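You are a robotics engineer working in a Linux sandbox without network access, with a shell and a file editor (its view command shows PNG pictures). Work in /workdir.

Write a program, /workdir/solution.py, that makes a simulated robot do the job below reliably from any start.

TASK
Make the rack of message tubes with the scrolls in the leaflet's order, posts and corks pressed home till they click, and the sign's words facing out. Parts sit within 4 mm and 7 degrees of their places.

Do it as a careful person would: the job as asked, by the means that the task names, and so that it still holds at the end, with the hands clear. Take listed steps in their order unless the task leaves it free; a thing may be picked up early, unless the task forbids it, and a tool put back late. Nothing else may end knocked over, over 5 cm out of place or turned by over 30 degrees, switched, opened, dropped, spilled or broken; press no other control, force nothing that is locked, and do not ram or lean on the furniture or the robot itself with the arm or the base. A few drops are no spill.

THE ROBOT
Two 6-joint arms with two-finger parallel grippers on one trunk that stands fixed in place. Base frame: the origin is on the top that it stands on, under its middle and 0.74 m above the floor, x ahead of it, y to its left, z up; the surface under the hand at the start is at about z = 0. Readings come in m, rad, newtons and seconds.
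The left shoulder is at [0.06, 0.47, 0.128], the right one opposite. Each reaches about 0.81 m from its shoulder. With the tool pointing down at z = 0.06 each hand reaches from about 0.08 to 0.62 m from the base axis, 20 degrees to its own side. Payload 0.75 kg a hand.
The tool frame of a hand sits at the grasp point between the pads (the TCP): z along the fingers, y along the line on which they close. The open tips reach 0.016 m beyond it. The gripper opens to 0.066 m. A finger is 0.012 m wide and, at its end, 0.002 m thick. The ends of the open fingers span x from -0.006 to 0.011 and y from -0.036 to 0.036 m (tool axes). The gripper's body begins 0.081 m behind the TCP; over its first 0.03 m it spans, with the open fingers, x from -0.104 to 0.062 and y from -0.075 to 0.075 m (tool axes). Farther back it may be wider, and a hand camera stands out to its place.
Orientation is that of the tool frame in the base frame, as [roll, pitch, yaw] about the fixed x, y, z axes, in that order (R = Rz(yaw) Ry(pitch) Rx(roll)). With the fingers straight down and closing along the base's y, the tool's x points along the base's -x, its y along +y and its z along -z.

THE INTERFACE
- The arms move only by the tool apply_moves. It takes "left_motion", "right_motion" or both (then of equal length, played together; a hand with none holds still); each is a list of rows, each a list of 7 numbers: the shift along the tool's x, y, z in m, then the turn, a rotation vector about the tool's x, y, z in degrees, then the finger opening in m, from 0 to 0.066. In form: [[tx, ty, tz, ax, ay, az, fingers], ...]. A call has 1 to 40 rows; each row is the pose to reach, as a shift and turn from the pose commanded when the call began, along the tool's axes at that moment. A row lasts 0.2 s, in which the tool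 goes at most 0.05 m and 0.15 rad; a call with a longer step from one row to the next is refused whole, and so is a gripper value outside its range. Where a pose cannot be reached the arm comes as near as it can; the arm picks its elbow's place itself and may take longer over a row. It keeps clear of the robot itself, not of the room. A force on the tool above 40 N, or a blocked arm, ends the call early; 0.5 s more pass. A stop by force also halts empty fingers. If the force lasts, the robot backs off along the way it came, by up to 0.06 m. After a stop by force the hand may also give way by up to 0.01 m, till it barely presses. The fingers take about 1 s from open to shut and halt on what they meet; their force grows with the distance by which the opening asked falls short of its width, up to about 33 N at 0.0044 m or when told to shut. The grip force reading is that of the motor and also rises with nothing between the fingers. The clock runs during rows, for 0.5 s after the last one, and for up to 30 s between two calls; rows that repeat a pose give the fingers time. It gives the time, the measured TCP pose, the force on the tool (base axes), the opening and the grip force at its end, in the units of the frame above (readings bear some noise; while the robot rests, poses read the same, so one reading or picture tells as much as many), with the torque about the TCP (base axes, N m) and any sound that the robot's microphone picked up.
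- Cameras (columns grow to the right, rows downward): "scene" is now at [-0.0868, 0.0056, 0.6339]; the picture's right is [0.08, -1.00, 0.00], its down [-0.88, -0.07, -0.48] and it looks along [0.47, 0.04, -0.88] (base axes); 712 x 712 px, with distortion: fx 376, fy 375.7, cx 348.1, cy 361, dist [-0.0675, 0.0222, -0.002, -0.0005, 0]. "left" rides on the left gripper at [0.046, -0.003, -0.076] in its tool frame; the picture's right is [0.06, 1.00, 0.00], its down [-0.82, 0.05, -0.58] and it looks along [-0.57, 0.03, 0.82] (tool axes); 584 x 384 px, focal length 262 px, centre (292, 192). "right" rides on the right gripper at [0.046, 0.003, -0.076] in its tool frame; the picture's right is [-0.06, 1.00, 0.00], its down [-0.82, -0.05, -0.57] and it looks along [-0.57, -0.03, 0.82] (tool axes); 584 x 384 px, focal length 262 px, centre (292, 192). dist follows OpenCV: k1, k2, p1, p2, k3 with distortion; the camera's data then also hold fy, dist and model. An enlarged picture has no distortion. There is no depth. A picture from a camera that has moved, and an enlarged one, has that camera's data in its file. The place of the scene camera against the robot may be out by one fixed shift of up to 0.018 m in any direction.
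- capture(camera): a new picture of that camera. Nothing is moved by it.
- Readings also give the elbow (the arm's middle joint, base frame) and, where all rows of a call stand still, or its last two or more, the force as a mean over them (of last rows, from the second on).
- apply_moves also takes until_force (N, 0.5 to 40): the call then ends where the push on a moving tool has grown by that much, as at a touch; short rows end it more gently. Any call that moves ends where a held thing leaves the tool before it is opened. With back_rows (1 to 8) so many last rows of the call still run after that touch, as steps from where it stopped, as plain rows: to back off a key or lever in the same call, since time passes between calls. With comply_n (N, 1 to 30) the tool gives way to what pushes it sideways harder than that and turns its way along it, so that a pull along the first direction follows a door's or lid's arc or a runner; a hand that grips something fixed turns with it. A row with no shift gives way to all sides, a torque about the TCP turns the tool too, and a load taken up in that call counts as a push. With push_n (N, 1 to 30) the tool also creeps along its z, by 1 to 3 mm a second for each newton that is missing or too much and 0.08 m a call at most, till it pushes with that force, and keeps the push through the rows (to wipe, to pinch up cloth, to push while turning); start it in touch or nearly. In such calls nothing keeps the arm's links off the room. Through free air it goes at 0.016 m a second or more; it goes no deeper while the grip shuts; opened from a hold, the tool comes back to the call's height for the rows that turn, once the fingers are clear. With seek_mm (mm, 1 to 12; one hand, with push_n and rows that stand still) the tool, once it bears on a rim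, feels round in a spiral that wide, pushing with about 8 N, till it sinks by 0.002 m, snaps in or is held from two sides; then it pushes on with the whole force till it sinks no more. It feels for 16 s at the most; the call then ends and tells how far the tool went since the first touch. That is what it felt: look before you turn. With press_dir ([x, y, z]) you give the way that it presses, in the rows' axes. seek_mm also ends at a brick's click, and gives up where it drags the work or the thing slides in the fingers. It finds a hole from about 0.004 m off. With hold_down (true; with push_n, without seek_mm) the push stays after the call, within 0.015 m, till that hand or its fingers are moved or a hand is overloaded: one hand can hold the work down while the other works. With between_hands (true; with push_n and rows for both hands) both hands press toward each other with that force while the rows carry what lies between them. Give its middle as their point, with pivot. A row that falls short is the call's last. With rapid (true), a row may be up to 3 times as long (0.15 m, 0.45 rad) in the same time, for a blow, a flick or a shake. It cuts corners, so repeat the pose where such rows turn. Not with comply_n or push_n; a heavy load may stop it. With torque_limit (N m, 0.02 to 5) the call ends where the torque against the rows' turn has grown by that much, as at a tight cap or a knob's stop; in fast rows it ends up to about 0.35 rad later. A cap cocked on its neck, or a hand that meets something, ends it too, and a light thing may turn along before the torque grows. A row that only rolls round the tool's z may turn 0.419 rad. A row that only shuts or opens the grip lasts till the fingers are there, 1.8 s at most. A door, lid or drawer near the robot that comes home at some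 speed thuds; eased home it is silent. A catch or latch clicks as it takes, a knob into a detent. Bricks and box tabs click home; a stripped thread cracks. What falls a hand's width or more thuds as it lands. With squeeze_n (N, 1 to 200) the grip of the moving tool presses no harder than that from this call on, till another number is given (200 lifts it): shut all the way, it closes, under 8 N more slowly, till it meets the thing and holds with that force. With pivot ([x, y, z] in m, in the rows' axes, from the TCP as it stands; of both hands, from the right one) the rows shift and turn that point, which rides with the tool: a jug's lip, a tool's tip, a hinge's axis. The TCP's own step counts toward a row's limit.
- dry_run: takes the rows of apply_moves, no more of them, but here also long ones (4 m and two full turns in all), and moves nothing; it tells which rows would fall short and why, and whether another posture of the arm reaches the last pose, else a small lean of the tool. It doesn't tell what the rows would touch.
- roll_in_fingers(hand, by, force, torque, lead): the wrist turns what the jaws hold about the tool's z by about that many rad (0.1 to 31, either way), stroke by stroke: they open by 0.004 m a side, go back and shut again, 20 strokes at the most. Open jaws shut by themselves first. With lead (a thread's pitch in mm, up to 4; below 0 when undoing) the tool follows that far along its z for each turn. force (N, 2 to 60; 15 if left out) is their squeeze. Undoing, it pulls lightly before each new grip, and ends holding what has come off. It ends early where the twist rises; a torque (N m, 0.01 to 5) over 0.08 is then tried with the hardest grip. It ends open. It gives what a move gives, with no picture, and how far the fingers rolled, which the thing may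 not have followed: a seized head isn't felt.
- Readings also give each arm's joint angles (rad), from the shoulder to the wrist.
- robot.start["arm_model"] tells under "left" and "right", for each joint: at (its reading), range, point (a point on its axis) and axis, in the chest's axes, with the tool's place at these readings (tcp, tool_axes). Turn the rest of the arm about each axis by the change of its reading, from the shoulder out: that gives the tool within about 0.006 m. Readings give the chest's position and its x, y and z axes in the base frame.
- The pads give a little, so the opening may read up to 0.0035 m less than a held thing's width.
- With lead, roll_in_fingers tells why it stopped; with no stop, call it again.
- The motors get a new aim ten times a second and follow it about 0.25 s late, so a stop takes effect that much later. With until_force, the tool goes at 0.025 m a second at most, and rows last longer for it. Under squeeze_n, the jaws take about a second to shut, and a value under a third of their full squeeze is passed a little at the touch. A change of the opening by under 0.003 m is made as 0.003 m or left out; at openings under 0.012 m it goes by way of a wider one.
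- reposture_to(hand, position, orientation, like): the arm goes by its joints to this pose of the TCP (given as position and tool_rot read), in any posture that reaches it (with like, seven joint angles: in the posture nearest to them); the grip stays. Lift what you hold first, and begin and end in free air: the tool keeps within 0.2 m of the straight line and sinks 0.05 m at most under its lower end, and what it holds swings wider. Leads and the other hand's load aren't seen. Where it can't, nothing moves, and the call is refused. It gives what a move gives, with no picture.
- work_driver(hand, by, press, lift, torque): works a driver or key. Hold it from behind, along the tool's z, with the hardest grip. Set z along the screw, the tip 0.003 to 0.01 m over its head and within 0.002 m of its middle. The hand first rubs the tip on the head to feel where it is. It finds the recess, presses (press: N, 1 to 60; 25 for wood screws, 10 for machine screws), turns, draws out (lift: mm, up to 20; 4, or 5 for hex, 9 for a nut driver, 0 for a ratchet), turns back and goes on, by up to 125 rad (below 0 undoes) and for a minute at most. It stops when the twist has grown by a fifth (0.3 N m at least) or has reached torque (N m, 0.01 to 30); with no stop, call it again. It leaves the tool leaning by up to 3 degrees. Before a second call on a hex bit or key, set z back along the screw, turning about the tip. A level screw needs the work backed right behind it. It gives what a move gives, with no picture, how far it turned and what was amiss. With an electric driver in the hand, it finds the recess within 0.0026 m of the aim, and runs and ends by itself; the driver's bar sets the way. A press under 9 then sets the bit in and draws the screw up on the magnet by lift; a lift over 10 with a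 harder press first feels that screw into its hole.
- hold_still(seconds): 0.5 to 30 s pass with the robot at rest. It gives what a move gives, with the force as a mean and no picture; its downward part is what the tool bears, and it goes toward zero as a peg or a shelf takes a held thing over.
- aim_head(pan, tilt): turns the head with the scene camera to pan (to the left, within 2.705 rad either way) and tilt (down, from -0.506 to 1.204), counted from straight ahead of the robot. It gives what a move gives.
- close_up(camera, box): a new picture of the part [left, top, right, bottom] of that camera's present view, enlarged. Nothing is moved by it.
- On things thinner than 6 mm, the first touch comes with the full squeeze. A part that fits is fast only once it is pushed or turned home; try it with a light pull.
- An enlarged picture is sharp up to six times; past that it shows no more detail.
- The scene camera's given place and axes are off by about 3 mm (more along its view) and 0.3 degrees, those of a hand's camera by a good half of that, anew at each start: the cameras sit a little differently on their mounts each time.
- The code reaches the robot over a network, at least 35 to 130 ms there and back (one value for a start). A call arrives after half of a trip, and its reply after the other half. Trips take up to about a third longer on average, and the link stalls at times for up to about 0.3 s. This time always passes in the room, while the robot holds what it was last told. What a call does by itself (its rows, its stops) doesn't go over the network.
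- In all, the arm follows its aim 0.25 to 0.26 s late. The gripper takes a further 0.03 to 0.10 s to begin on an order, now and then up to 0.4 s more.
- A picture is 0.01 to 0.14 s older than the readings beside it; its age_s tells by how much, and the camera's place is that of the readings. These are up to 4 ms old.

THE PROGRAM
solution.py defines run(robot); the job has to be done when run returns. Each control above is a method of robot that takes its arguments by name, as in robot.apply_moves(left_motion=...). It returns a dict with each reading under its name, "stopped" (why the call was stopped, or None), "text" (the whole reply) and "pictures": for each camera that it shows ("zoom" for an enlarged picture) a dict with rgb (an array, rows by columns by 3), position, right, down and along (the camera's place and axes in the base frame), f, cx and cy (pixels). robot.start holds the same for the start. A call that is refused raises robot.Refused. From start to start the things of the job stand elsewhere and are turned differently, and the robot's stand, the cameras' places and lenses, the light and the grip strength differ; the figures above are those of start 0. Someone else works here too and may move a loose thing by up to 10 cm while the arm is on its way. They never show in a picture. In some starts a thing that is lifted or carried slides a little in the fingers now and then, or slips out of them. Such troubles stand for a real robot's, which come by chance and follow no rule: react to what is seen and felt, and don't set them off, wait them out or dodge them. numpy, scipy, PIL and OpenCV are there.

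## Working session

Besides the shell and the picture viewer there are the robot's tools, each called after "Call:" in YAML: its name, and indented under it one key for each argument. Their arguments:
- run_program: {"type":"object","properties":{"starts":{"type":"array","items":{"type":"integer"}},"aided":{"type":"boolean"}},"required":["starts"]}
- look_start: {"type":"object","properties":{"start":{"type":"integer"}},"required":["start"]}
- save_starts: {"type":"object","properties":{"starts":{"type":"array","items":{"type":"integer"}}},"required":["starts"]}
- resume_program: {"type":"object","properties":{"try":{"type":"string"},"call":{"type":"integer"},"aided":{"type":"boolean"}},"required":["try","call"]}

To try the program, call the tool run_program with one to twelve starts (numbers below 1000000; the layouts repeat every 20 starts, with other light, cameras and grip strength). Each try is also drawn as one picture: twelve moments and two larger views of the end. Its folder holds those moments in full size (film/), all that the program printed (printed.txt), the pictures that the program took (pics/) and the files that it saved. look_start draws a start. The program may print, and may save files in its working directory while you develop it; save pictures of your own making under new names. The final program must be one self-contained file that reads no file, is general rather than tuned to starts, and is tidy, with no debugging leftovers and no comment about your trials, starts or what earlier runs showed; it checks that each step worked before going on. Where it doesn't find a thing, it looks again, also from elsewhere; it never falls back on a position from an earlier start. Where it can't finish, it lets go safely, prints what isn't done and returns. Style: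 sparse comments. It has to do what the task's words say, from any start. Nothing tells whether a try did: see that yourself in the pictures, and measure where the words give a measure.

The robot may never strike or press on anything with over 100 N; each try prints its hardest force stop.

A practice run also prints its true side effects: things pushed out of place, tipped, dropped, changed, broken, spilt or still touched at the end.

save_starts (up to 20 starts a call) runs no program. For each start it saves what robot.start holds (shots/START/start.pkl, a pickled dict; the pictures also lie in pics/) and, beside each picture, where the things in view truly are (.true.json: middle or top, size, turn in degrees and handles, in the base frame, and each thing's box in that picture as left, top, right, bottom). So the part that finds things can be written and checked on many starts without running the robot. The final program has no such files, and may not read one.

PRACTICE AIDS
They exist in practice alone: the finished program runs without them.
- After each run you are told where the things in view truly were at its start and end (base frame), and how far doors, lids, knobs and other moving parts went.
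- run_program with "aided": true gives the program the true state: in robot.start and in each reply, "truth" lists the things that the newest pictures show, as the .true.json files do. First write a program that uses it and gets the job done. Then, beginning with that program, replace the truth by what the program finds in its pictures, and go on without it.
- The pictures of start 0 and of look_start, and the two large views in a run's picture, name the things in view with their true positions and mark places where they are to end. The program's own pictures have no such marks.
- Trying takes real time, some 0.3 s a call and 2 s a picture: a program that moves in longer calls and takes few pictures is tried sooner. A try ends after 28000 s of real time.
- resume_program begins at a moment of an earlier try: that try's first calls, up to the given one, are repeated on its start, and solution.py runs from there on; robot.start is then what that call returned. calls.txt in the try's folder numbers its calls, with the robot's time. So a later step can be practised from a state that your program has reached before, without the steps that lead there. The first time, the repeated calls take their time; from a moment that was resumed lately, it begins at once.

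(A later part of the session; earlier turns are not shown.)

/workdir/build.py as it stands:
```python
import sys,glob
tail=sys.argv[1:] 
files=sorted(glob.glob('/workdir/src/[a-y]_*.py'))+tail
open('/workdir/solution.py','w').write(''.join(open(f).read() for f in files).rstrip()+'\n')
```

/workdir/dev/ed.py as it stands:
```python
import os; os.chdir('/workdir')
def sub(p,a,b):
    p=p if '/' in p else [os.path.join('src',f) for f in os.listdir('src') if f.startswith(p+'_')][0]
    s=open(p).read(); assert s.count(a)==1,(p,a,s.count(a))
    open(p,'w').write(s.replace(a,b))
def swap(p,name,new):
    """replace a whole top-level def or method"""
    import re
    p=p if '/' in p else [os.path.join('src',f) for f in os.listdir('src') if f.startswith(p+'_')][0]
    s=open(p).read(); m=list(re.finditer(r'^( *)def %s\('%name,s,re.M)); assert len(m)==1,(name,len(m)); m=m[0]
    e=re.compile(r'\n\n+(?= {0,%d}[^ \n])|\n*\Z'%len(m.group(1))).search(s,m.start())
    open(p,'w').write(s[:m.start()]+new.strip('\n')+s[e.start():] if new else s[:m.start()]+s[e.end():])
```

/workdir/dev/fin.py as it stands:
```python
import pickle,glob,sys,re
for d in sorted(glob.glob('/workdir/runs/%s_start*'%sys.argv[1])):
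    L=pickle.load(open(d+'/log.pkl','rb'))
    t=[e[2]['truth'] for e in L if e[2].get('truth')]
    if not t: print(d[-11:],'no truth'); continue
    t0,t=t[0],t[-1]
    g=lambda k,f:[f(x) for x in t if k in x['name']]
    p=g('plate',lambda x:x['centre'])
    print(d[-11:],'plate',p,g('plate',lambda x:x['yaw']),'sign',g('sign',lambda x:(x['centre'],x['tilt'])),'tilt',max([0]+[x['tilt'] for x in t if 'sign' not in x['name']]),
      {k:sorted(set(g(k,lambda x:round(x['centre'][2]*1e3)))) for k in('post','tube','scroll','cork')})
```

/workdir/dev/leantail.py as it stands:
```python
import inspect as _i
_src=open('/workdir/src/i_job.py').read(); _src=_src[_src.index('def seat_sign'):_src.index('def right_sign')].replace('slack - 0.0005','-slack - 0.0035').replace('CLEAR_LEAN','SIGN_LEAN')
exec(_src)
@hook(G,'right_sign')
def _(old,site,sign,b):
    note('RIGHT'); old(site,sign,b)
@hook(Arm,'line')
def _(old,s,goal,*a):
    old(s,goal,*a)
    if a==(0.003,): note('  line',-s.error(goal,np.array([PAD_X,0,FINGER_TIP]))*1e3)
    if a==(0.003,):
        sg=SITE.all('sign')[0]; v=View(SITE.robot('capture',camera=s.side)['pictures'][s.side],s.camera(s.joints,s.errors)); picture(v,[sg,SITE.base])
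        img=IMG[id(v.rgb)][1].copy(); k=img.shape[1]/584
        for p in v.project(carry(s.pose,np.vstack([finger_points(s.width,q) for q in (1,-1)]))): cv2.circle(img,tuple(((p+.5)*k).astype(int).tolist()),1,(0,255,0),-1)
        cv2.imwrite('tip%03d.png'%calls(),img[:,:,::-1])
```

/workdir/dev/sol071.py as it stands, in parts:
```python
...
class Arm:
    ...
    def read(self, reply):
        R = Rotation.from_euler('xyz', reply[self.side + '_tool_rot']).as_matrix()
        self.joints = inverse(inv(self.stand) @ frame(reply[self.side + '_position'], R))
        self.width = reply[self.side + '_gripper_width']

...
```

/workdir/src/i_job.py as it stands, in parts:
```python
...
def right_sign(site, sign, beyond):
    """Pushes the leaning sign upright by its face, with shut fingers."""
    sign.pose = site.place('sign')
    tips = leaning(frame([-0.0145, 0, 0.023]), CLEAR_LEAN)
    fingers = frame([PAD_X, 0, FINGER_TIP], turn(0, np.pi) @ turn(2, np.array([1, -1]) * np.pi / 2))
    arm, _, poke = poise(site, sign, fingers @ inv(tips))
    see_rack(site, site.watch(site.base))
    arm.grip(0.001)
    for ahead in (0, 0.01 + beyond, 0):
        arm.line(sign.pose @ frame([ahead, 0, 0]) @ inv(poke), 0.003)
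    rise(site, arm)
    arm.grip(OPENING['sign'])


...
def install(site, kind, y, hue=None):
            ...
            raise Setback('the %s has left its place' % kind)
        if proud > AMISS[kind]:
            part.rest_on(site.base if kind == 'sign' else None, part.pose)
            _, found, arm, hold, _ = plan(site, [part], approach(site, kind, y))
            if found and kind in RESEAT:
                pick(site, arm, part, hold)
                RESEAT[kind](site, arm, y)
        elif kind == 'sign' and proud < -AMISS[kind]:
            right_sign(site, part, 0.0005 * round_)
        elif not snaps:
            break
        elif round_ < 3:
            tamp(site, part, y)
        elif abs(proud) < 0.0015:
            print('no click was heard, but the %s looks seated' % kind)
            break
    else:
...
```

```bash
cd /workdir; cat src/h_hands.py src/g_site.py; cat dev/fliptail.py
```

```text
# ---------------------------------------------------------------- handling

SQUEEZE = {'post': 200, 'tube': 22, 'cork': 200, 'scroll': 10, 'plate': 200, 'sign': 200}


def rise(site, arm):
    """Lifts the hand straight up till it clears the parts."""
    hover = site.space(arm.held).hover(arm.pose, lowest(arm.held) if arm.held else 1.0)
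    steps = lifted(arm.pose, np.linspace(0.01, hover[2, 3] - arm.pose[2, 3], 12))
    within = arm.joints_for(steps)[:, 2] > 0.4
    arm.line(steps[max(within.sum() - 1, 0)])


def come_over(site, arm, tool):
    low = lowest(arm.held, tool @ arm.held.seat) if arm.held else 1.0
    joints = arm.joints_for(site.space(arm.held).hover(tool, low))
    site.travel(arm, joints + lead(joints, -0.5 * SHOULDER))


def tool_for(site, arm, thing, pose, hold, care=1.0):
    cost, tools = site.space(thing).rate([arm], thing, pose, hold[None], care)
    if not np.isfinite(cost).all():
        raise NoRoom('no room for the %s hand with the %s' % (arm.side, thing.kind))
    return tools[0, 0]


def alike(kind, pose, near):
    """Of the poses that look like this one, the one turned most like the near one."""
    R = near[:3, :3].T @ pose[:3, :3]
    spin = np.arctan2(R[0, 1] - R[1, 0], R[0, 0] + R[1, 1])
    return pose @ frame(R=turn(2, spin if kind in ROUND else np.pi * round(spin / np.pi)))


def see_hold(site, arm, *also):
    """Measures how the thing sits in the fingers, as it may have slid; gives the views."""
    thing = arm.held
    views = site.watch(thing, *also)
    open_views = [views[0].unmasked()] + views[1:]
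    pads = arm.pose @ frame([PAD_X, 0, GRIP_POINT[thing.kind][1]])
    best = refit(thing, open_views, [], prior_about(thing, pads, [0.001, 0.0015, 0.001], [0.01, 0.015, 0.01]), 0.004)
    firm = pose = thing.pose

    def slide(fitting):
        prior = prior_about(thing, pads, [0.005, 0.001, 0.005], [0.015, 0.15, 0.015])
        return fitting(thing, open_views, [], prior, 0.012)

    for pitch in (0, -0.4, 0.4, -0.8, 0.8):
        thing.pose = pads @ frame(R=turn(1, pitch)) @ inv(pads) @ firm
        slid = slide(refit)
        if slid > best + (0.15 if pitch else 0.06):
            best, pose = slid, thing.pose
        if best > enough(thing, 0.5):
            break
    thing.pose = pose
    # A tube's ends look alike to the hand's camera.
    telling = thing.kind != 'tube' or views[-1].sees(carry(pose, thing.corners())).mean() > 0.25
    if thing.kind in UNLIKE_ENDS and telling and slide(refit_ends) and thing.pose[:3, 2] @ pose[:3, 2] < 0:
        raise NoRoom('the %s is held the wrong way round' % thing.kind)
    thing.pose = pose
    return views


def see_thing(site, arm, thing):
    """A close look at a thing that is to be gripped; it may turn out to rest in another way."""
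    views = site.watch(thing) if thing.kind in ROUND and not thing.bearer else [arm.look(site.things)]
    if thing.bearer:
        prior = prior_about(thing, thing.pose, [0.002, 0.002, 0.001], [0.06, 0.06, 0.01])
        borne_out = refit(thing, views, site.things, prior, 0.007)
    else:
        borne_out = refit_ends(thing, views if thing.propped else views[:1], site.things, rest_prior(thing), 0.007)
    if len(views) > 1 and (thing.propped or borne_out < enough(thing, 0.6)):
        others = [t for t in site.things + site.stands if t is not thing]
        for rival in find(views, thing.kind, 1, thing.middle[:2] + [[-0.025], [0.025]], others, thing.hue):
            if rival.edge > max(enough(thing, 0.5), support(thing, views, others) + 0.08):
                axis, thing.pose, borne_out = thing.pose[:3, 2], rival.pose, rival.edge
                if thing.kind == 'tube' and thing.lying:
                    thing.surety = min(thing.surety, 0.1) * axis @ thing.pose[:3, 2]
                    refit_ends(thing, views, others, rest_prior(thing), 0.002)
    if borne_out < enough(thing, 0.5 if thing.doubtful else 0.4):
        if thing.bearer is not site.base:
            site.forget(thing)
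        raise Setback('the %s is not where it was' % thing.kind)
    thing.doubtful = False


def pick(site, arm, thing, hold):
    """Takes hold of the thing, unless a close look calls for another plan."""
    about = np.array([PAD_X, 0, GRIP_POINT[thing.kind][1]])
    tool = tool_for(site, arm, thing, thing.pose, hold)
    top, expected = carry(thing.pose, thing.corners())[:, 2].max(), thing.pose
    arm.opening = OPENING[thing.kind]
    come_over(site, arm, tool)
    arm.line(lifted(tool, top + 0.035 - tool[2, 3]))
    if thing.bearer is not site.base:
        see_thing(site, arm, thing)
    if expected[:3, 2] @ thing.pose[:3, 2] < 0.9 or norm(expected[:3, 3] - thing.at()) > 0.015:
        raise NoRoom('the %s lies otherwise than it seemed' % thing.kind)
    tool = tool_for(site, arm, thing, thing.pose, hold)
    ends = carry(inv(thing.pose) @ tool @ hold, np.outer([0, thing.length], UP))
    swing = thing.pose[:3, :2] @ max(ends[:, :2], key=norm)
    arm.opening += 0.02 * norm(swing) / thing.length
    arm.line(lifted(tool, top + 0.024 - tool[2, 3]))
    arm.line(lifted(tool, 0.002), 0.008)
    if arm.sink(tool, about, 8.0) > 0.003:
        raise Setback('the fingers met something above the %s' % thing.kind)
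    arm.grip(0, squeeze_n=SQUEEZE[thing.kind])
    if not -0.0045 < arm.width - 2 * thing.radius < 0.002:
        raise Setback('the fingers missed the %s' % thing.kind)
    arm.held = thing
    thing.rest_on(arm, tool @ hold)
    up_to_pads = frame(UP * carry(inv(hold), about[None])[0])
    grip = thing.seat @ up_to_pads
    pitch = Rotation.from_matrix(grip[:3, :3] @ hold[:3, :3].T).as_rotvec()[1]
    thing.seat = frame(grip[:3, 3] * [1, 0, 1], turn(1, pitch) @ hold[:3, :3]) @ inv(up_to_pads)
    # Gripped askew, the part's far end may have swung under something.
    if norm(swing) > 0.005:
        arm.line(frame(0.003 * UP - swing) @ arm.pose)


def bring(site, arm, pose, gap, care=1.0, also=()):
    """Carries the held thing to the gap above the pose, anew if it has turned in the fingers; gives two views of it."""
    thing = arm.held
    for _ in range(3):
        tool, axis = tool_for(site, arm, thing, pose, thing.seat, care), thing.seat[:3, 2]
        if norm(arm.error(tool, thing.seat[:3, 3]) * [1, 1, 0, 0.05, 0.05, 0.05]) > 0.012:
            if lowest(thing) < site.space(thing).clear - 0.01:
                rise(site, arm)
            come_over(site, arm, tool)
        elif lowest(thing) < lowest(thing, pose) + gap - 0.008:
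            arm.line(lifted(arm.pose, lowest(thing, pose) + gap - lowest(thing)))
        arm.line(lifted(tool, gap))
        views = see_hold(site, arm, *also)
        if thing.seat[:3, 2] @ axis > 0.98:
            return views
    raise Setback('the %s keeps turning in the fingers' % thing.kind)


def holding(arm, pose):
    """The tool pose, near the present one, that has the held thing at the pose."""
    return alike(arm.held.kind, pose, arm.held.pose) @ inv(arm.held.seat)


def let_go(site, arm, bearer, pose):
    thing, arm.held = arm.held, None
    thing.rest_on(bearer, pose)
    arm.relax()
    arm.grip(OPENING[thing.kind])
    rise(site, arm)


def put_down(site, arm, pose):
    thing = arm.held
    bring(site, arm, pose, 0.022)
    tool, about = holding(arm, pose), thing.seat[:3, 3]
    arm.line(lifted(tool, 0.003), 0.008)
    arm.sink(lifted(tool, -0.004), about, 2.0)
    let_go(site, arm, None, frame([*(thing.at()[:2] - pose[:2, 3]), 0]) @ pose)


def move(site, things, goal, care=1.0, regrip=False):
    """Gets one of the things into a hand that can take it to the goal, putting it down on the way where needed.

    With no goal it is stood at a free spot. Gives the hand, or None where there is no way.
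    """
    for _ in range(8):
        _, thing, arm, hold, pose = plan(site, things, goal, care, regrip and things[0].bearer in site.arms)
        if thing is None:
            return None
        try:
            if not arm.held:
                pick(site, arm, thing, hold)
                rise(site, arm)
            things, regrip = [thing], False
            if pose is not goal:
                put_down(site, arm, pose)
            if pose is goal or goal is None and thing.standing:
                return arm
        except NoRoom:
            rise(site, arm)
    return None


def fetch(site, kind, hue, goal, care):
    """Gets such a part into a hand, after taking away its neighbours if they hem it in."""
    for _ in range(4):
        in_the_way = [t for t in site.loose(kind, hue) if norm(t.middle[:2] - goal[:2, 3]) < 0.025]
        things = [arm.held for arm in site.arms if arm.held] or in_the_way or site.loose(kind, hue)
        if not things:
            raise Setback('no %s is to be seen' % kind)
        arm = things[0].kind == kind and move(site, things, goal, care, site.attempt > 1)
        if arm:
            return arm
        busy = [arm for arm in site.arms if arm.held]
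        if busy:
            set_aside(site, busy[0])
        elif not things[0].bearer:
            if kind == 'scroll':
                things[0].pose = things[0].pose @ FLIPS[kind]
            near = [t for t in site.things if t.kind in ROUND and not t.bearer and t is not things[0]]
            near = sorted((norm(t.middle - things[0].middle), i, t) for i, t in enumerate(near))
            any(move(site, [t], None) for distance, _, t in near if distance < 0.1)
    raise Setback("the %s can't be gripped as it is needed" % kind)


def put_back(site, arm):
    if not move(site, [arm.held], None):
        set_aside(site, arm)


def set_aside(site, arm):
    """Puts what the hand holds on a free spot, turned as it is."""
    thing = arm.held
    for spot, _ in site.space(thing).spots(12):
        try:
            return put_down(site, arm, frame(spot - [*thing.middle[:2], lowest(thing)]) @ thing.pose)
        except NoRoom:
            continue
    raise Setback('there is no place to put the %s down' % thing.kind)


# ---------------------------------------------------------------- the workplace

WORK_AREA = (np.array([-0.27, -0.52]), np.array([0.325, 0.54]))
# The robot's trunk and its arms' feet, in its own frame: x, y, radius, top.
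ROBOT_BODY = [(0.03, 0, 0.03, 0.7), (0.03, 0, 0.055, 0.03)]
ROBOT_BODY += [(0.06, y, r, top) for y in (0.47, -0.47) for r, top in ((0.125, 0.03), (0.08, 0.2))]
# Footprints of the wall at the table's right end, and of what is kept beyond its left end.
NEIGHBOURS = [(0, side * (TABLE_END + 0.2), 0, 0.7, 0.2, 0, top) for side, top in ((-1, 1.0), (1, 0.07))]
FLAT_THINGS = ('base', 'plate', 'tube block', 'scroll block', 'sign')
PARTS = {'post': 2, 'plate': 1, 'tube': 5, 'scroll': 5, 'cork': 5, 'sign': 1}
TUBE_SEAT = BASE_HEIGHT - POCKET_DEPTH
SEAT_HEIGHT = {'post': BASE_HEIGHT, 'plate': BASE_HEIGHT + POST_BODY, 'tube': TUBE_SEAT, 'scroll': TUBE_SEAT + 0.004,
               'cork': TUBE_SEAT + 0.076, 'sign': BASE_HEIGHT - SLOT_DEPTH}
# Where on the leaflet its fifth picture shows the scrolls' upper ends.
PRINTED_SCROLLS = np.linspace([0, 0.183, 0.150], [0, 0.128, 0.143], 5)
HEAD_POSES = ((0.0, 0.9), (0.08, 0.8), (-0.08, 1.0))
# Places of the left hand over the mat (x, y, azimuth, tilt) from which its camera surveys it.
TOUR = np.array([(-0.10, 0.22, 0, 0), (0.06, 0.25, 0, 0.1), (-0.03, 0.08, -1.5, 0.45), (0.0, 0.28, 1.4, 0),
                 (-0.02, 0.2, 2.0, -0.2)])


class Site:
    """What is known of the table, and the looking that keeps it so."""

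    def __init__(self, robot):
        self.robot, self.things, self.stands = Link(robot), [], []
        self.surveys, self.attempt, self.mishaps = 0, 0, []
        self.arms = [Arm(self.robot, side) for side in ('left', 'right')]
        self.origin = np.eye(4)

    def all(self, kind):
        return [t for t in self.things if t.kind == kind]

    def one(self, kind):
        if not self.all(kind):
            raise Setback('the %s is not to be seen' % kind)
        return self.all(kind)[0]

    def loose(self, kind, hue=None):
        """The parts at hand; doubtful ones count only after another search has found no better."""
        things = [t for t in self.all(kind) if t.bearer is not self.base and hue in (None, t.hue)]
        return [t for t in things if not t.doubtful] or things * (self.attempt > 0)

    def mounted(self, kind, y):
        return next((t for t in self.all(kind) if t.bearer is self.base and abs(t.seat[1, 3] - y) < 0.015), None)

    def place(self, kind, y=0.0):
        """Where such a part ends."""
        return self.base.pose @ frame([SLOT_X if kind == 'sign' else ROW_X, y, SEAT_HEIGHT[kind]])

    def forget(self, thing):
        """Leaves it to the next survey to find the thing."""
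        thing.rest_on(None, thing.pose)
        if thing.kind in PARTS:
            self.things.remove(thing)

    def space(self, *without, ahead=False):
        """The room as it is without some things, or as it will be with the rack built."""
        body = [(*(self.origin @ [x, y, 0, 1])[:2], 0, 0, 0, r, top) for x, y, r, top in ROBOT_BODY]
        things = [t for t in self.things if t not in without] + self.stands
        if ahead:
            things += [Thing('plate', self.place('plate'))] + [Thing('cork', self.place('cork', y)) for y in POCKETS]
        return Space(things, body + NEIGHBOURS, self.mishaps)

    def travel(self, arm, joints):
        for other in self.arms:
            if other is not arm:
                self.park(other)
        arm.sweep(self.space(arm.held).route(arm, joints))

    def park(self, arm):
        if not arm.parked:
            arm.sweep(self.space(arm.held).route(arm, arm.rest))
            arm.aim = arm.rest

    def zoom(self, points, eye):
        """An enlarged picture of the scene camera that takes in the points."""
        d = carry(inv(eye), points)
        uv = d[:, :2] / d[:, 2:]
        middle, half = (uv.min(0) + uv.max(0)) / 2, np.ptp(uv, axis=0).max() / 2
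        k1, k2 = self.raw.get('dist', [0, 0])[:2]
        r2 = middle @ middle
        centre = middle * (1 + k1 * r2 + k2 * r2 ** 2) * self.raw['f'] + [self.raw['cx'], self.raw['cy']]
        size = self.raw['rgb'].shape[0]
        half = np.clip(half * self.raw['f'], size / 12, size / 2 - 1)
        centre = np.clip(centre, half, size - half)
        box = np.r_[centre - half, centre + half].round().astype(int).tolist()
        return self.robot('close_up', camera='scene', box=box)['pictures']['zoom']

    def watch(self, *things):
        """Views of the things by the camera of the hand that is out, and last a close one by the scene camera."""
        views = [arm.look(self.things) for arm in self.arms if not arm.parked]
        points = np.vstack([carry(t.pose, t.corners()) for t in things])
        view = View(self.zoom(points.mean(0) + 1.12 * (points - points.mean(0)), self.eye), self.eye)
        for arm in self.arms:
            arm.mask(view, body=True)
        return views + [view]

    def panorama(self):
        (x0, y0), (x1, y1) = WORK_AREA
        strips = [lattice([x0, x1], [y], [0, 0.04]) for y in np.linspace(y0, y1, 7)[1::2]]
        pictures = [self.zoom(np.vstack([s, s + [0, 0.06, 0], s - [0, 0.06, 0]]), self.eye) for s in strips]
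        self.scene = View(stitch(pictures, np.median([p['f'] for p in pictures])), self.eye)
        return self.scene

    def tour(self, arm):
        """Views by a hand's camera, from other places at each survey."""
        views = []
        shift = np.sin(self.surveys * np.array([2.4, 1.3, 4.1, 0.9])) * [0.04, 0.06, 0.5, 0.1]
        for x, y, azimuth, tilt in TOUR + shift:
            joints = arm.joints_for(frame([x, y * arm.sign, 0.21], pointing(azimuth * arm.sign, tilt)))
            if arm.reaches(joints):
                self.travel(arm, joints)
                arm.play([arm.aim])
                views.append(arm.look(self.things, wide=True))
        return [view for view in views if view.located]

    def orient(self):
        """Finds the mat and the larger things, and reads the leaflet; turns the head where one of them fails."""
        for arm in self.arms:
            arm.reset()
        for pan, tilt in HEAD_POSES:
            self.robot('aim_head', pan=pan, tilt=tilt)
            self.raw = self.robot('capture', camera='scene')['pictures']['scene']
            try:
                self.find_mat()
                for kind in FLAT_THINGS:
                    self.things += find([self.scene], kind, 1, (-MAT_HALF, MAT_HALF), self.things)
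                self.base = self.one('base')
                self.home = levelled(self.base.pose, MAT_TOP)
                self.stands = [Thing(kind + ' stand', levelled(self.one(kind).pose @ frame([0, y, 0]), MAT_TOP))
                               for kind, y in (('plate', -0.06), ('plate', 0.06), ('sign', 0))]
                return self.find_scrolls()
            except SETBACKS as why:
                print('looking again:', why)
        raise Trouble("the things on the table can't be made out")

    def find_mat(self):
        stated = stated_pose(self.raw)
        view = View(self.zoom(lattice([0.12, 0.72], [-0.45, 0.45], [0, 0.1]), stated), stated)
        xs, ys = np.arange(0, 0.8, 0.003), np.arange(-0.7, 0.7, 0.003)
        cells = lattice(xs, ys, [MAT_TOP])
        teal = view.sample(view.teal * (view.green > 0.12), view.project(cells)).reshape(len(xs), len(ys)) > 0.5
        teal = cv2.morphologyEx(teal.astype('u1'), cv2.MORPH_OPEN, np.ones((3, 3)))
        count, labels, stats, _ = cv2.connectedComponentsWithStats(teal)
        if count < 2:
            raise Setback('the mat is not to be seen')
        centre, _, angle = cv2.minAreaRect(cells[labels.ravel() == 1 + stats[1:, 4].argmax(), :2].astype('f4'))
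        view.pose = inv(frame([*centre, 0], turn(2, ((angle + 45) % 90 - 45) * DEG))) @ stated
        view.locate(inv(weights([0.02] * 3, [0.02] * 3)), [], (16, 8, 4, 2))
        self.eye = view.pose
        if self.panorama().locate(inv(weights([0.01] * 3, [0.01] * 3)), [], (10, 4)) is None:
            raise Setback("the mat's grid can't be made out")
        self.eye = view.pose = self.scene.pose
        origin = self.eye @ inv(stated)
        yaw = turn(2, np.arctan2(origin[1, 0], origin[0, 0]))
        self.origin = frame((self.eye[:3, 3] - yaw @ stated[:3, 3]) * [1, 1, 0], yaw)
        for arm in self.arms:
            arm.origin = self.origin
        self.things = find_leaflet(view)

    def find_scrolls(self):
        block = self.one('scroll block')
        for scroll in in_block('scroll', None, [block]):
            upper = carry(scroll.pose, lattice([0], [-0.002, 0, 0.002], np.linspace(0.042, 0.058, 8)))
            scroll.hue = tuple(np.median(self.scene.sample(tones(self.scene), self.scene.project(upper)), 0))
            scroll.rest_on(block, scroll.pose)
            self.things.append(scroll)
        self.hues = self.in_order(np.array([t.hue for t in self.all('scroll')]))

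    def in_order(self, hues):
        """Sorts the scrolls' colours as the leaflet prints them, from left to right."""
        sheet = self.one('leaflet').pose
        view = View(self.zoom(carry(sheet, PRINTED_SCROLLS), self.eye), self.eye)
        shifts = lattice([0], *[np.arange(-0.005, 0.0051, 0.001)] * 2)
        spots = shifts[:, None, None] + PRINTED_SCROLLS[:, None] + lattice([0], [-0.001, 0, 0.001], [-0.002, 0, 0.002])
        printed = view.sample(np.dstack([view.warmth, view.green]), view.project(carry(sheet, spots))).mean(2)
        printed -= printed.mean(1, keepdims=True)
        printed, real = printed[(printed ** 2).sum((1, 2)).argmax()], hues - hues.mean(0)
        unlike = norm(printed[:, None] / printed.std() - real / real.std(), axis=2)
        order = linear_sum_assignment(unlike)[1]
        if (unlike.argmin(1) != order).sum() > 1:
            raise Setback("the scrolls' order can't be read")
        return [tuple(hues[k]) for k in order]

    def survey(self):
        """Checks the things that aren't yet in the rack, and finds anew those that are not where they were."""
        views = [self.panorama() if self.surveys else self.scene] + [v for arm in self.arms for v in self.tour(arm)]
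        self.surveys += 1
        for thing in [t for t in self.things if not t.bearer and t.kind != 'leaflet']:
            if not thing.doubtful and any(
                    refit(thing, witnesses(thing, views), self.things, rest_prior(thing), reach) > enough(thing, 0.45)
                    for reach in ((0.005,) if thing.kind in ROUND else (0.005, 0.02))):
                continue
            self.forget(thing)
            if thing.riders:
                self.retrace(thing, views)
            elif thing.kind not in PARTS:
                others = [t for t in self.things if thing not in (t, t.bearer)]
                for found in find(views, thing.kind, 1, WORK_AREA, others):
                    thing.pose = found.pose
        for kind in ('plate', 'sign', 'tube', 'post', 'cork'):
            self.search(views, kind, None, PARTS[kind] - len(self.all(kind)))
        for hue in self.hues:
            self.search(views, 'scroll', hue, 1 - sum(t.hue == hue for t in self.things))

    def retrace(self, thing, views):
        """Finds the half-built rack where it has been shifted to."""
        start, fits = thing.pose, []
        for shift in lattice(*[np.linspace(-0.1, 0.1, 9)] * 2, [0]):
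            thing.pose = frame(shift) @ start
            fits.append((refit(thing, views[:1], self.things, rest_prior(thing), 0.018), thing.pose))
        thing.pose = max(fits, key=lambda f: f[0])[1]
        refit(thing, witnesses(thing, views), self.things, rest_prior(thing), 0.005)

    def search(self, views, kind, hue, missing):
        """Looks for missing parts in one view after the other, as one may be hidden from the scene camera."""
        weak, stands = [], self.stands * (kind in ROUND)
        for lead in views:
            order = [lead] + [view for view in views if view is not lead]
            for thing in find(order, kind, missing, WORK_AREA, self.things + stands, hue) if missing > 0 else []:
                thing.doubtful = thing.score < enough(thing, TRUSTED_SCORE)
                (weak if thing.doubtful else self.things).append(thing)
                missing -= not thing.doubtful
                thing.surety = 0.1 * thing.standing
                refit_ends(thing, witnesses(thing, order), self.things, rest_prior(thing), 0.004)
        for thing in sorted(weak, key=lambda t: -t.score):
            if missing > 0 and not any(clash(views[0], thing, other) for other in self.things):
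                self.things.append(thing)
                missing -= 1


@hook(G,'refit_ends')
def _(old,t,views,others,prior,reach):
    if t.kind!='tube' or STEP[0]>10 or not (t.lying or hasattr(t,'forced')): return old(t,views,others,prior,reach)
    if not hasattr(t,'forced'):
        old(t,views,others,prior,reach); t.forced=1; t.pose=t.pose@FLIPS['tube']; note('FORCED FLIP')
    return refit(t,views,others,prior,reach)
```

```bash
cd /workdir; python3 - <<'E'
exec(open('/workdir/dev/ed.py').read())
sub('i',"for ahead in (0, 0.01 + beyond, 0):","for ahead in (0, 0.012 + beyond, 0):")
sub('i',"right_sign(site, part, 0.0005 * round_)","right_sign(site, part, 0.0007 * round_)")
E
python3 build.py dev/devtail.py dev/leantail.py; ls runs | tail -8
```

```text
074_start17
074_start3
074_start37
074_start6
074_start9
075_start311
076_start315
077_start315
```

Call:
resume_program:
  try: "073_start311"
  call: 644
  aided: true

```text
start 311: the program ran to its end; ended at 1021 s after 95 calls; force stops 0; side effects: none; picture: runs/078_start311/film.png
truly, at the start (base frame, m): rack top plate middle [0.27, -0.035, 0.021], turned -90.0 degrees; message tube middle [0.523, 0.303, 0.053], turned -154.0 degrees; pink message scroll middle [0.437, -0.342, 0.046], turned -90.0 degrees; message tube middle [0.369, 0.281, 0.053], turned 28.0 degrees; yellow message scroll middle [0.437, -0.201, 0.046], turned -90.0 degrees; message tube middle [0.517, 0.244, 0.053], turned -106.0 degrees; green message scroll middle [0.437, -0.389, 0.046], turned -90.0 degrees; message tube middle [0.493, -0.043, 0.053], turned -8.0 degrees; blue message scroll middle [0.437, -0.248, 0.046], turned -90.0 degrees; message tube middle [0.333, 0.154, 0.053], turned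 -38.0 degrees; purple message scroll middle [0.437, -0.295, 0.046], turned -90.0 degrees; rack sign middle [0.27, -0.275, 0.025], turned -90.0 degrees; rack post middle [0.216, -0.149, 0.019], turned 97.0 degrees; rack post middle [0.279, 0.13, 0.019], turned 19.0 degrees; cork stopper middle [0.454, 0.379, 0.011], turned -13.0 degrees; cork stopper middle [0.384, 0.218, 0.021], turned 80.0 degrees
truly, at the end (base frame, m): rack top plate middle [0.391, -0.037, 0.069], turned -89.0 degrees; message tube middle [0.389, 0.044, 0.063], turned 148.0 degrees; pink message scroll middle [0.387, 0.043, 0.057], turned -44.0 degrees; message tube middle [0.39, 0.004, 0.063], turned 10.0 degrees; yellow message scroll middle [0.39, 0.002, 0.057], turned -68.0 degrees; message tube middle [0.39, -0.077, 0.063], turned -146.0 degrees; green message scroll middle [0.387, -0.036, 0.057], turned -55.0 degrees; message tube middle [0.391, -0.117, 0.063], turned -1.0 degrees; blue message scroll middle [0.389, -0.079, 0.057], turned -89.0 degrees; message tube middle [0.39, -0.036, 0.063], turned -49.0 degrees; purple message scroll middle [0.39, -0.118, 0.057], turned -80.0 degrees; rack sign middle [0.356, -0.037, 0.035], turned -89.0 degrees; rack post middle [0.389, 0.074, 0.051], turned -107.0 degrees; rack post middle [0.391, -0.146, 0.051], turned 124.0 degrees; cork stopper middle [0.39, 0.004, 0.107], turned 9.0 degrees; cork stopper middle [0.389, 0.044, 0.107], turned 61.0 degrees
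```

```bash
cd /workdir; tail -30 runs/078_start311/notes.txt; cat runs/078_start311/printed.txt; python3 dev/fin.py 078
```

```text
[58]   fit base r5 [ 0.2 -0.6  0.   0.3  0.   2.2] 0.552 
[58]   faces [24.6 25. ]
[61]   fit base r5 [ 0.7 -1.6  0.3 -0.4  0.2  7.8] 0.556 
[61]   faces [25.5 25.3]
[62]   grip 12.5 12.6
[64] LETGO sign [-3.8 -5.8 17.1]
[66]   grip 12.5 13
[69]   fit base r5 [ 1.9 -0.5  0.2  0.2  2.2  7.7] 0.576 
[69]   faces [18.2 17.9]
[69] INSPECT sign 1 -6.96
[69] RECOVER
[71]   grip 21 21
[75]   fit base r5 [0.1 0.1 0.1 0.7 2.  0.5] 0.683 
[75]   faces [18.  18.1]
[75] INSPECT sign 1 -6.95
[75] RIGHT
[79]   fit base r5 [-0.1  0.   0.2 -0.   0.4 -0.8] 0.466 
[80]   grip 1 0
[81]   line [-0.5 -1.5 -1.6 -9.9 -2.3  1.8]
[83]   line [ 0.2  1.   0.7 -2.3  0.8  3. ]
[85]   line [ 0.   0.2 -3.5 -7.9 -1.2 -0.3]
[88]   grip 12.5 12
[90]   fit base r5 [ 0.  -0.   0.2  0.2  1.9  0.3] 0.573 
[90]   faces [ 0.  24.3]
[90] INSPECT sign 0 48.7
[90] RECOVER
[95]   fit base r5 [ 0.1 -0.   0.1  0.8  1.6  0.5] 0.68 
[95]   faces [24.4 24.3]
[95] INSPECT sign 1 -0.664
[95] RECOVER
78_start311 plate [[0.391, -0.037, 0.069]] [-89.0] sign [([0.356, -0.037, 0.035], 0)] tilt 0 {'post': [51], 'tube': [63], 'scroll': [57], 'cork': [107]}
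```

Call:
resume_program:
  try: "073_start315"
  call: 729
  aided: true

```text
start 315: the program ran to its end; ended at 1209 s after 81 calls; force stops 0; side effects: none; picture: runs/079_start315/film.png
truly, at the start (base frame, m): rack top plate middle [0.27, -0.035, 0.021], turned -90.0 degrees; message tube middle [0.491, 0.279, 0.053], turned 70.0 degrees; pink message scroll middle [0.437, -0.342, 0.046], turned -90.0 degrees; message tube middle [0.333, 0.416, 0.012], turned 0.0 degrees; yellow message scroll middle [0.437, -0.201, 0.046], turned -90.0 degrees; message tube middle [0.506, 0.419, 0.012], turned 177.0 degrees; green message scroll middle [0.437, -0.389, 0.046], turned -90.0 degrees; message tube middle [0.506, 0.08, 0.053], turned 3.0 degrees; blue message scroll middle [0.437, -0.248, 0.046], turned -90.0 degrees; message tube middle [0.346, 0.153, 0.053], turned 57.0 degrees; purple message scroll middle [0.437, -0.295, 0.046], turned -90.0 degrees; rack sign middle [0.27, -0.275, 0.025], turned -90.0 degrees; rack post middle [0.185, 0.257, 0.013], turned -137.0 degrees; rack post middle [0.206, 0.191, 0.019], turned 131.0 degrees; cork stopper middle [0.318, 0.27, 0.021], turned 149.0 degrees; cork stopper middle [0.51, 0.202, 0.021], turned 34.0 degrees
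truly, at the end (base frame, m): rack top plate middle [0.39, -0.035, 0.069], turned -90.0 degrees; message tube middle [0.389, -0.076, 0.063], turned 20.0 degrees; pink message scroll middle [0.389, 0.045, 0.057], turned -36.0 degrees; message tube middle [0.39, 0.004, 0.063], turned -153.0 degrees; yellow message scroll middle [0.391, 0.006, 0.057], turned -59.0 degrees; message tube middle [0.39, 0.044, 0.063], turned 8.0 degrees; green message scroll middle [0.39, -0.035, 0.057], turned -46.0 degrees; message tube middle [0.391, -0.115, 0.063], turned -23.0 degrees; blue message scroll middle [0.39, -0.075, 0.057], turned -82.0 degrees; message tube middle [0.389, -0.035, 0.063], turned 47.0 degrees; purple message scroll middle [0.391, -0.113, 0.057], turned -94.0 degrees; rack sign middle [0.356, -0.035, 0.035], turned -90.0 degrees; rack post middle [0.39, -0.145, 0.051], turned 54.0 degrees; rack post middle [0.389, 0.075, 0.051], turned -56.0 degrees; cork stopper middle [0.39, 0.044, 0.107], turned 131.0 degrees; cork stopper middle [0.39, 0.004, 0.107], turned 4.0 degrees
```

```bash
cd /workdir; tail -22 runs/079_start315/notes.txt; cat runs/079_start315/printed.txt; python3 dev/fin.py 079
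```

```text
[55]   faces [17.5 17.5]
[55] INSPECT sign 1 -7.49
[55] RECOVER
[57]   grip 20.8 20.8
[61]   fit base r5 [-0.1  0.   0.1 -0.1  2.4  0. ] 0.726 
[61]   faces [17.6 17.7]
[61] INSPECT sign 1 -7.37
[61] RIGHT
[65]   fit base r5 [-0.2 -0.1  0.4  0.2  0.6  0.2] 0.481 
[66]   grip 1 0
[67]   line [ 1.5 -0.1 -0.  -2.9 -5.3 -0.3]
[69]   line [ 0.7 -0.9 -0.4 -0.8  0.7  2.4]
[71]   line [ 0.3 -0.7 -1.5 -3.7 -0.5  1.4]
[74]   grip 12.5 12
[76]   fit base r5 [ 0.   0.1  0.3  0.4  2.3 -0.4] 0.64 
[76]   faces [ 2.1 24.2]
[76] INSPECT sign 0 44.2
[76] RECOVER
[81]   fit base r5 [ 0.2  0.   0.1 -0.1  1.7  0.2] 0.714 
[81]   faces [24.8 24.7]
[81] INSPECT sign 1 -0.256
[81] RECOVER
79_start315 plate [[0.39, -0.035, 0.069]] [-90.0] sign [([0.356, -0.035, 0.035], 0)] tilt 0 {'post': [51], 'tube': [63], 'scroll': [57], 'cork': [107]}
```

Call:
resume_program:
  try: "070_start260"
  call: 831
  aided: true

```text
start 260: the program ran to its end; ended at 1262 s after 79 calls; force stops 0; side effects: none; picture: runs/080_start260/film.png
truly, at the start (base frame, m): rack top plate middle [0.27, 0.015, 0.021], turned -90.0 degrees; message tube middle [0.475, 0.343, 0.053], turned 100.0 degrees; pink message scroll middle [0.437, -0.292, 0.046], turned -90.0 degrees; message tube middle [0.507, 0.474, 0.012], turned -176.0 degrees; yellow message scroll middle [0.437, -0.151, 0.046], turned -90.0 degrees; message tube middle [0.396, 0.298, 0.053], turned 178.0 degrees; green message scroll middle [0.437, -0.339, 0.046], turned -90.0 degrees; message tube middle [0.509, 0.118, 0.053], turned 161.0 degrees; blue message scroll middle [0.437, -0.198, 0.046], turned -90.0 degrees; message tube middle [0.481, 0.172, 0.053], turned -111.0 degrees; purple message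 scroll middle [0.437, -0.245, 0.046], turned -90.0 degrees; rack sign middle [0.27, -0.225, 0.025], turned -90.0 degrees; rack post middle [0.185, 0.107, 0.011], turned -71.0 degrees; rack post middle [0.27, 0.388, 0.019], turned 162.0 degrees; cork stopper middle [0.389, 0.345, 0.021], turned -18.0 degrees; cork stopper middle [0.514, 0.279, 0.021], turned 39.0 degrees
truly, at the end (base frame, m): rack top plate middle [0.392, 0.014, 0.069], turned -89.0 degrees; message tube middle [0.392, -0.066, 0.063], turned 60.0 degrees; pink message scroll middle [0.39, 0.093, 0.057], turned 61.0 degrees; message tube middle [0.39, 0.093, 0.063], turned 6.0 degrees; yellow message scroll middle [0.389, 0.056, 0.057], turned -59.0 degrees; message tube middle [0.393, -0.027, 0.063], turned 159.0 degrees; green message scroll middle [0.391, 0.015, 0.057], turned 69.0 degrees; message tube middle [0.39, 0.054, 0.063], turned 133.0 degrees; blue message scroll middle [0.394, -0.026, 0.057], turned -54.0 degrees; message tube middle [0.391, 0.014, 0.063], turned -135.0 degrees; purple message scroll middle [0.392, -0.066, 0.057], turned -80.0 degrees; rack sign middle [0.357, 0.012, 0.035], turned -89.0 degrees; rack post middle [0.389, 0.123, 0.051], turned -35.0 degrees; rack post middle [0.393, -0.097, 0.051], turned 126.0 degrees; cork stopper middle [0.39, 0.054, 0.107], turned -67.0 degrees; cork stopper middle [0.39, 0.093, 0.107], turned 20.0 degrees
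```

```bash
cd /workdir; tail -22 runs/080_start260/notes.txt; cat runs/080_start260/printed.txt; python3 dev/fin.py 080; ls runs | tail -4
```

```text
[47]   grip 12.5 12.6
[49] LETGO sign [-3.5 -2.4 19.9]
[51]   grip 12.5 12.9
[54]   fit base r5 [ 3.1 -0.5  0.4 -0.6  0.9 13.4] 0.577 
[54]   faces [17.9 17.8]
[54] INSPECT sign 1 -7.15
[54] RECOVER
[56]   grip 20.9 20.7
[60]   fit base r5 [ 0.3  0.1  0.2 -1.   2.  -0.1] 0.692 
[60]   faces [17.9 17.9]
[60] INSPECT sign 1 -7.09
[60] RIGHT
[64]   fit base r5 [ 0.1 -0.6  0.  -0.1  0.2  0.4] 0.45 
[65]   grip 1 0
[66]   line [-1.   0.4 -0.2 -3.2 -2.8 -2.5]
[68]   line [-0.2 -0.6 -1.1  2.6 -1.6 -3.7]
[70]   line [-0.6 -0.  -1.5  2.8  1.2 -1.2]
[73]   grip 12.5 12
[75]   fit base r5 [ 0.3  0.6 -0.3 -0.4  0.8  0.2] 0.583 
[75]   faces [24.5 24.3]
[75] INSPECT sign 1 -0.598
[75] RECOVER
80_start260 plate [[0.392, 0.014, 0.069]] [-89.0] sign [([0.357, 0.012, 0.035], 0)] tilt 0 {'post': [51], 'tube': [63], 'scroll': [57], 'cork': [107]}
077_start315
078_start311
079_start315
080_start260
```

```bash
cd /workdir; rm -f dev/resume.txt; ls dev/force.py 2>/dev/null; python3 build.py dev/devtail.py dev/fliptail.py; cat dev/devtail.py | head -120
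```

```text
import sys,os,time,pickle,traceback,functools; sys.path.insert(0,'/workdir/dev')
import logwrap
np.set_printoptions(precision=1,suppress=True,linewidth=200)
QUIET=[]; IMG={}; ROBOT=None; LOG=[]; SITE=None
def calls(): return len(ROBOT.log)-1 if isinstance(ROBOT,logwrap.Rec) else ROBOT.i
def note(*a):
    t='[%d] '%calls()+' '.join('%.3g'%x if isinstance(x,(float,np.floating)) else str(x) for x in a)
    if isinstance(ROBOT,logwrap.Rec): open('notes.txt','a').write(t+'\n')
    else: LOG.append(t)
def picture(view,things,col=(255,0,0)):
    img=IMG.get(id(view.rgb),(0,None))[1]
    for t in things: img=logwrap.draw(view,placed(t.pose,visible_edges(view,t,SITE.things if SITE and t.bearer not in SITE.arms else [])[0]),col,img=img)
    if len(IMG)>6: IMG.pop(next(iter(IMG)))
    IMG[id(view.rgb)]=view.rgb,img; d='' if isinstance(ROBOT,logwrap.Rec) else '/workdir/v/'
    cv2.imwrite(d+'o%04d%s.jpg'%(calls(),'s'*(view.rgb.shape[1]!=584)),(view.rgb if img is None else img)[:,:,::-1],[1,92])
def wrap(robot):
    global ROBOT
    ROBOT=robot if isinstance(robot,logwrap.Replay) else logwrap.Rec(robot); return ROBOT
def hook(owner,name):
    def deco(f):
        old=owner[name] if isinstance(owner,dict) else getattr(owner,name)
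        new=lambda *a,**k: f(old,*a,**k)
        if isinstance(owner,dict): owner[name]=new
        else: setattr(owner,name,new)
    return deco
G=globals()
@hook(G,'refit')
def _(old,thing,views,others,prior,reach):
    c=frame([0,0,thing.length/2]); b=thing.pose@c; r=old(thing,views,others,prior,reach)
    note('  fit',thing.kind,'r%d'%(reach*1e3),offset(thing.pose@c,b)*1e3,r,'' if getattr(views[0],'located',1) else 'unlocated')
    for v in views:
        if reach<.01 and not QUIET: picture(v,[thing],(255,255,0) if thing.bearer in SITE.arms else (255,0,0))
    return r
@hook(Arm,'peck')
def _(old,s,goal,*a):
    old(s,goal,*a); note('  peck',-s.error(goal,s.held.seat[:3,3] if s.held else np.zeros(3))*1e3,'push %.1f'%s.push)
@hook(G,'enter')
def _(old,arm,*a,**k):
    note('ENTER',arm.held.kind,arm.side,'tilt',tilt(arm.pose)); r=old(arm,*a,**k); note('ENTERED',int(r)); return r
@hook(G,'let_go')
def _(old,site,arm,b,pose):
    note('LETGO',arm.held.kind,(arm.held.at()-pose[:3,3])*1e3); old(site,arm,b,pose)
@hook(Arm,'sink')
def _(old,s,goal,about,*a):
    n=calls(); r=old(s,goal,about,*a); note('  sink',calls()-n,-s.error(goal,about)*1e3,'push %.1f'%s.push,s.robot.heard); return r
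@hook(Arm,'bear')
def _(old,s,f,about,*a):
    old(s,f,about,*a); note('   bear',f,-s.error(a[0],about)*1e3,'F',ROBOT.log[-1][2][s.side+'_ft_force'] if isinstance(ROBOT,logwrap.Rec) else '',s.robot.heard)
@hook(Arm,'grip')
def _(old,s,*a,**k):
    old(s,*a,**k); note('  grip',a[0]*1e3,s.width*1e3)
def tilt(T): return round(np.arccos(-T[2,2])/DEG)
@hook(G,'plan')
def _(old,site,things,goal,*a,**k):
    t=time.process_time(); r=old(site,things,goal,*a,**k)
    if r[1]: note('PLAN',r[1].kind,'cost',r[0],r[2].side,'from',r[1].middle*1e3,'up %.1f'%r[1].pose[2,2],'pitch',round(np.arctan2(-r[3][0,2],-r[3][2,2])/DEG),'goal' if r[4] is goal else (r[4][:3,3]*1e3,round(r[4][2,2])),'cpu %.1f'%(time.process_time()-t))
    else: note('PLAN none',things[0].kind)
    return r
@hook(Site,'survey')
def _(old,s,*a):
    QUIET.append(1)
    try: r=old(s,*a)
    finally: QUIET.pop()
    note('SURVEY',' '.join('%s%s:%.2f'%(t.kind[0],(t.middle*1e3).round().astype(int),t.score) for t in s.things if t.kind in ROUND and not t.bearer and hasattr(t,'score'))); picture(s.scene,s.things); return r
@hook(Site,'in_order')
def _(old,s,h):
    r=old(s,h); note('ORDER',[[tuple(x) for x in h].index(x) for x in r],np.array(r).ravel()*100); return r
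@hook(G,'withdraw')
def _(old,s):
    note('RECOVER'); return old(s)
@hook(G,'sign_faces')
def _(old,*a):
    r=old(*a); note('  faces',r*1e3); return r
@hook(G,'inspect')
def _(old,s,part,y):
    r=old(s,part,y); note('INSPECT',part.kind,int(r[0]),r[1]*1e3); return r
@hook(G,'refit_ends')
def _(old,t,*a):
    z=t.pose[:3,2].copy(); s=t.surety; r=old(t,*a)
    if t.surety!=s: note('ENDS',t.kind,'up %.1f'%t.pose[2,2],s,t.surety,'FLIPPED'*int(z@t.pose[:3,2]<0))
    return r
@hook(Site,'__init__')
def _(old,s,*a):
    global SITE; SITE=s; old(s,*a)
@hook(Setback,'__init__')
def _(old,s,*a):
    old(s,*a); note('SETBACK',*a)
def dump(site,k):
    L=site.robot; keep=L.robot,L.start,getattr(site,'scene',None); L.robot=L.start=site.scene=None
    try: open('state%02d_%d.pkl'%(k,calls()),'wb').write(logwrap.dumps(site,G))
    finally:
        L.robot,L.start,site.scene=keep
STEP=[0]
@hook(G,'persist')
def _(old,site,action,*a):
    if isinstance(ROBOT,logwrap.Rec): dump(site,STEP[0]); ROBOT.save()
    note('STEP',STEP[0],*a[:2]); STEP[0]+=1
    return old(site,action,*a)
@hook(G,'run')
def _(old,robot):
    global SITE
    robot=wrap(robot)
    try:
        if os.path.exists('/workdir/dev/force.py') and robot.start['t']>1:
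            exec(open('/workdir/dev/force.py').read(),G,dict(robot=robot))
        elif os.path.exists('/workdir/dev/resume.txt') and robot.start['t']>1:
            f=[l for l in open('/workdir/dev/resume.txt').read().split() if abs(pickle.load(open(os.path.dirname(l)+'/log.pkl','rb'))[int(l[:-4].split('_')[-1])][2]['t']-robot.start['t'])<.2][0]
            site=SITE=logwrap.loads(open(f,'rb').read(),G); site.robot.robot=robot; STEP[0]=int(os.path.basename(f)[5:7])
            for step in list(steps(site))[STEP[0]:]: persist(site,*step)
            retire(site)
        else: old(robot)
    except Trouble as e: print('not done',e)
    except logwrap.Done: raise
    except Exception as e: note(traceback.format_exc()); print('CRASH',repr(e)[:200])
    finally: robot.save()
```

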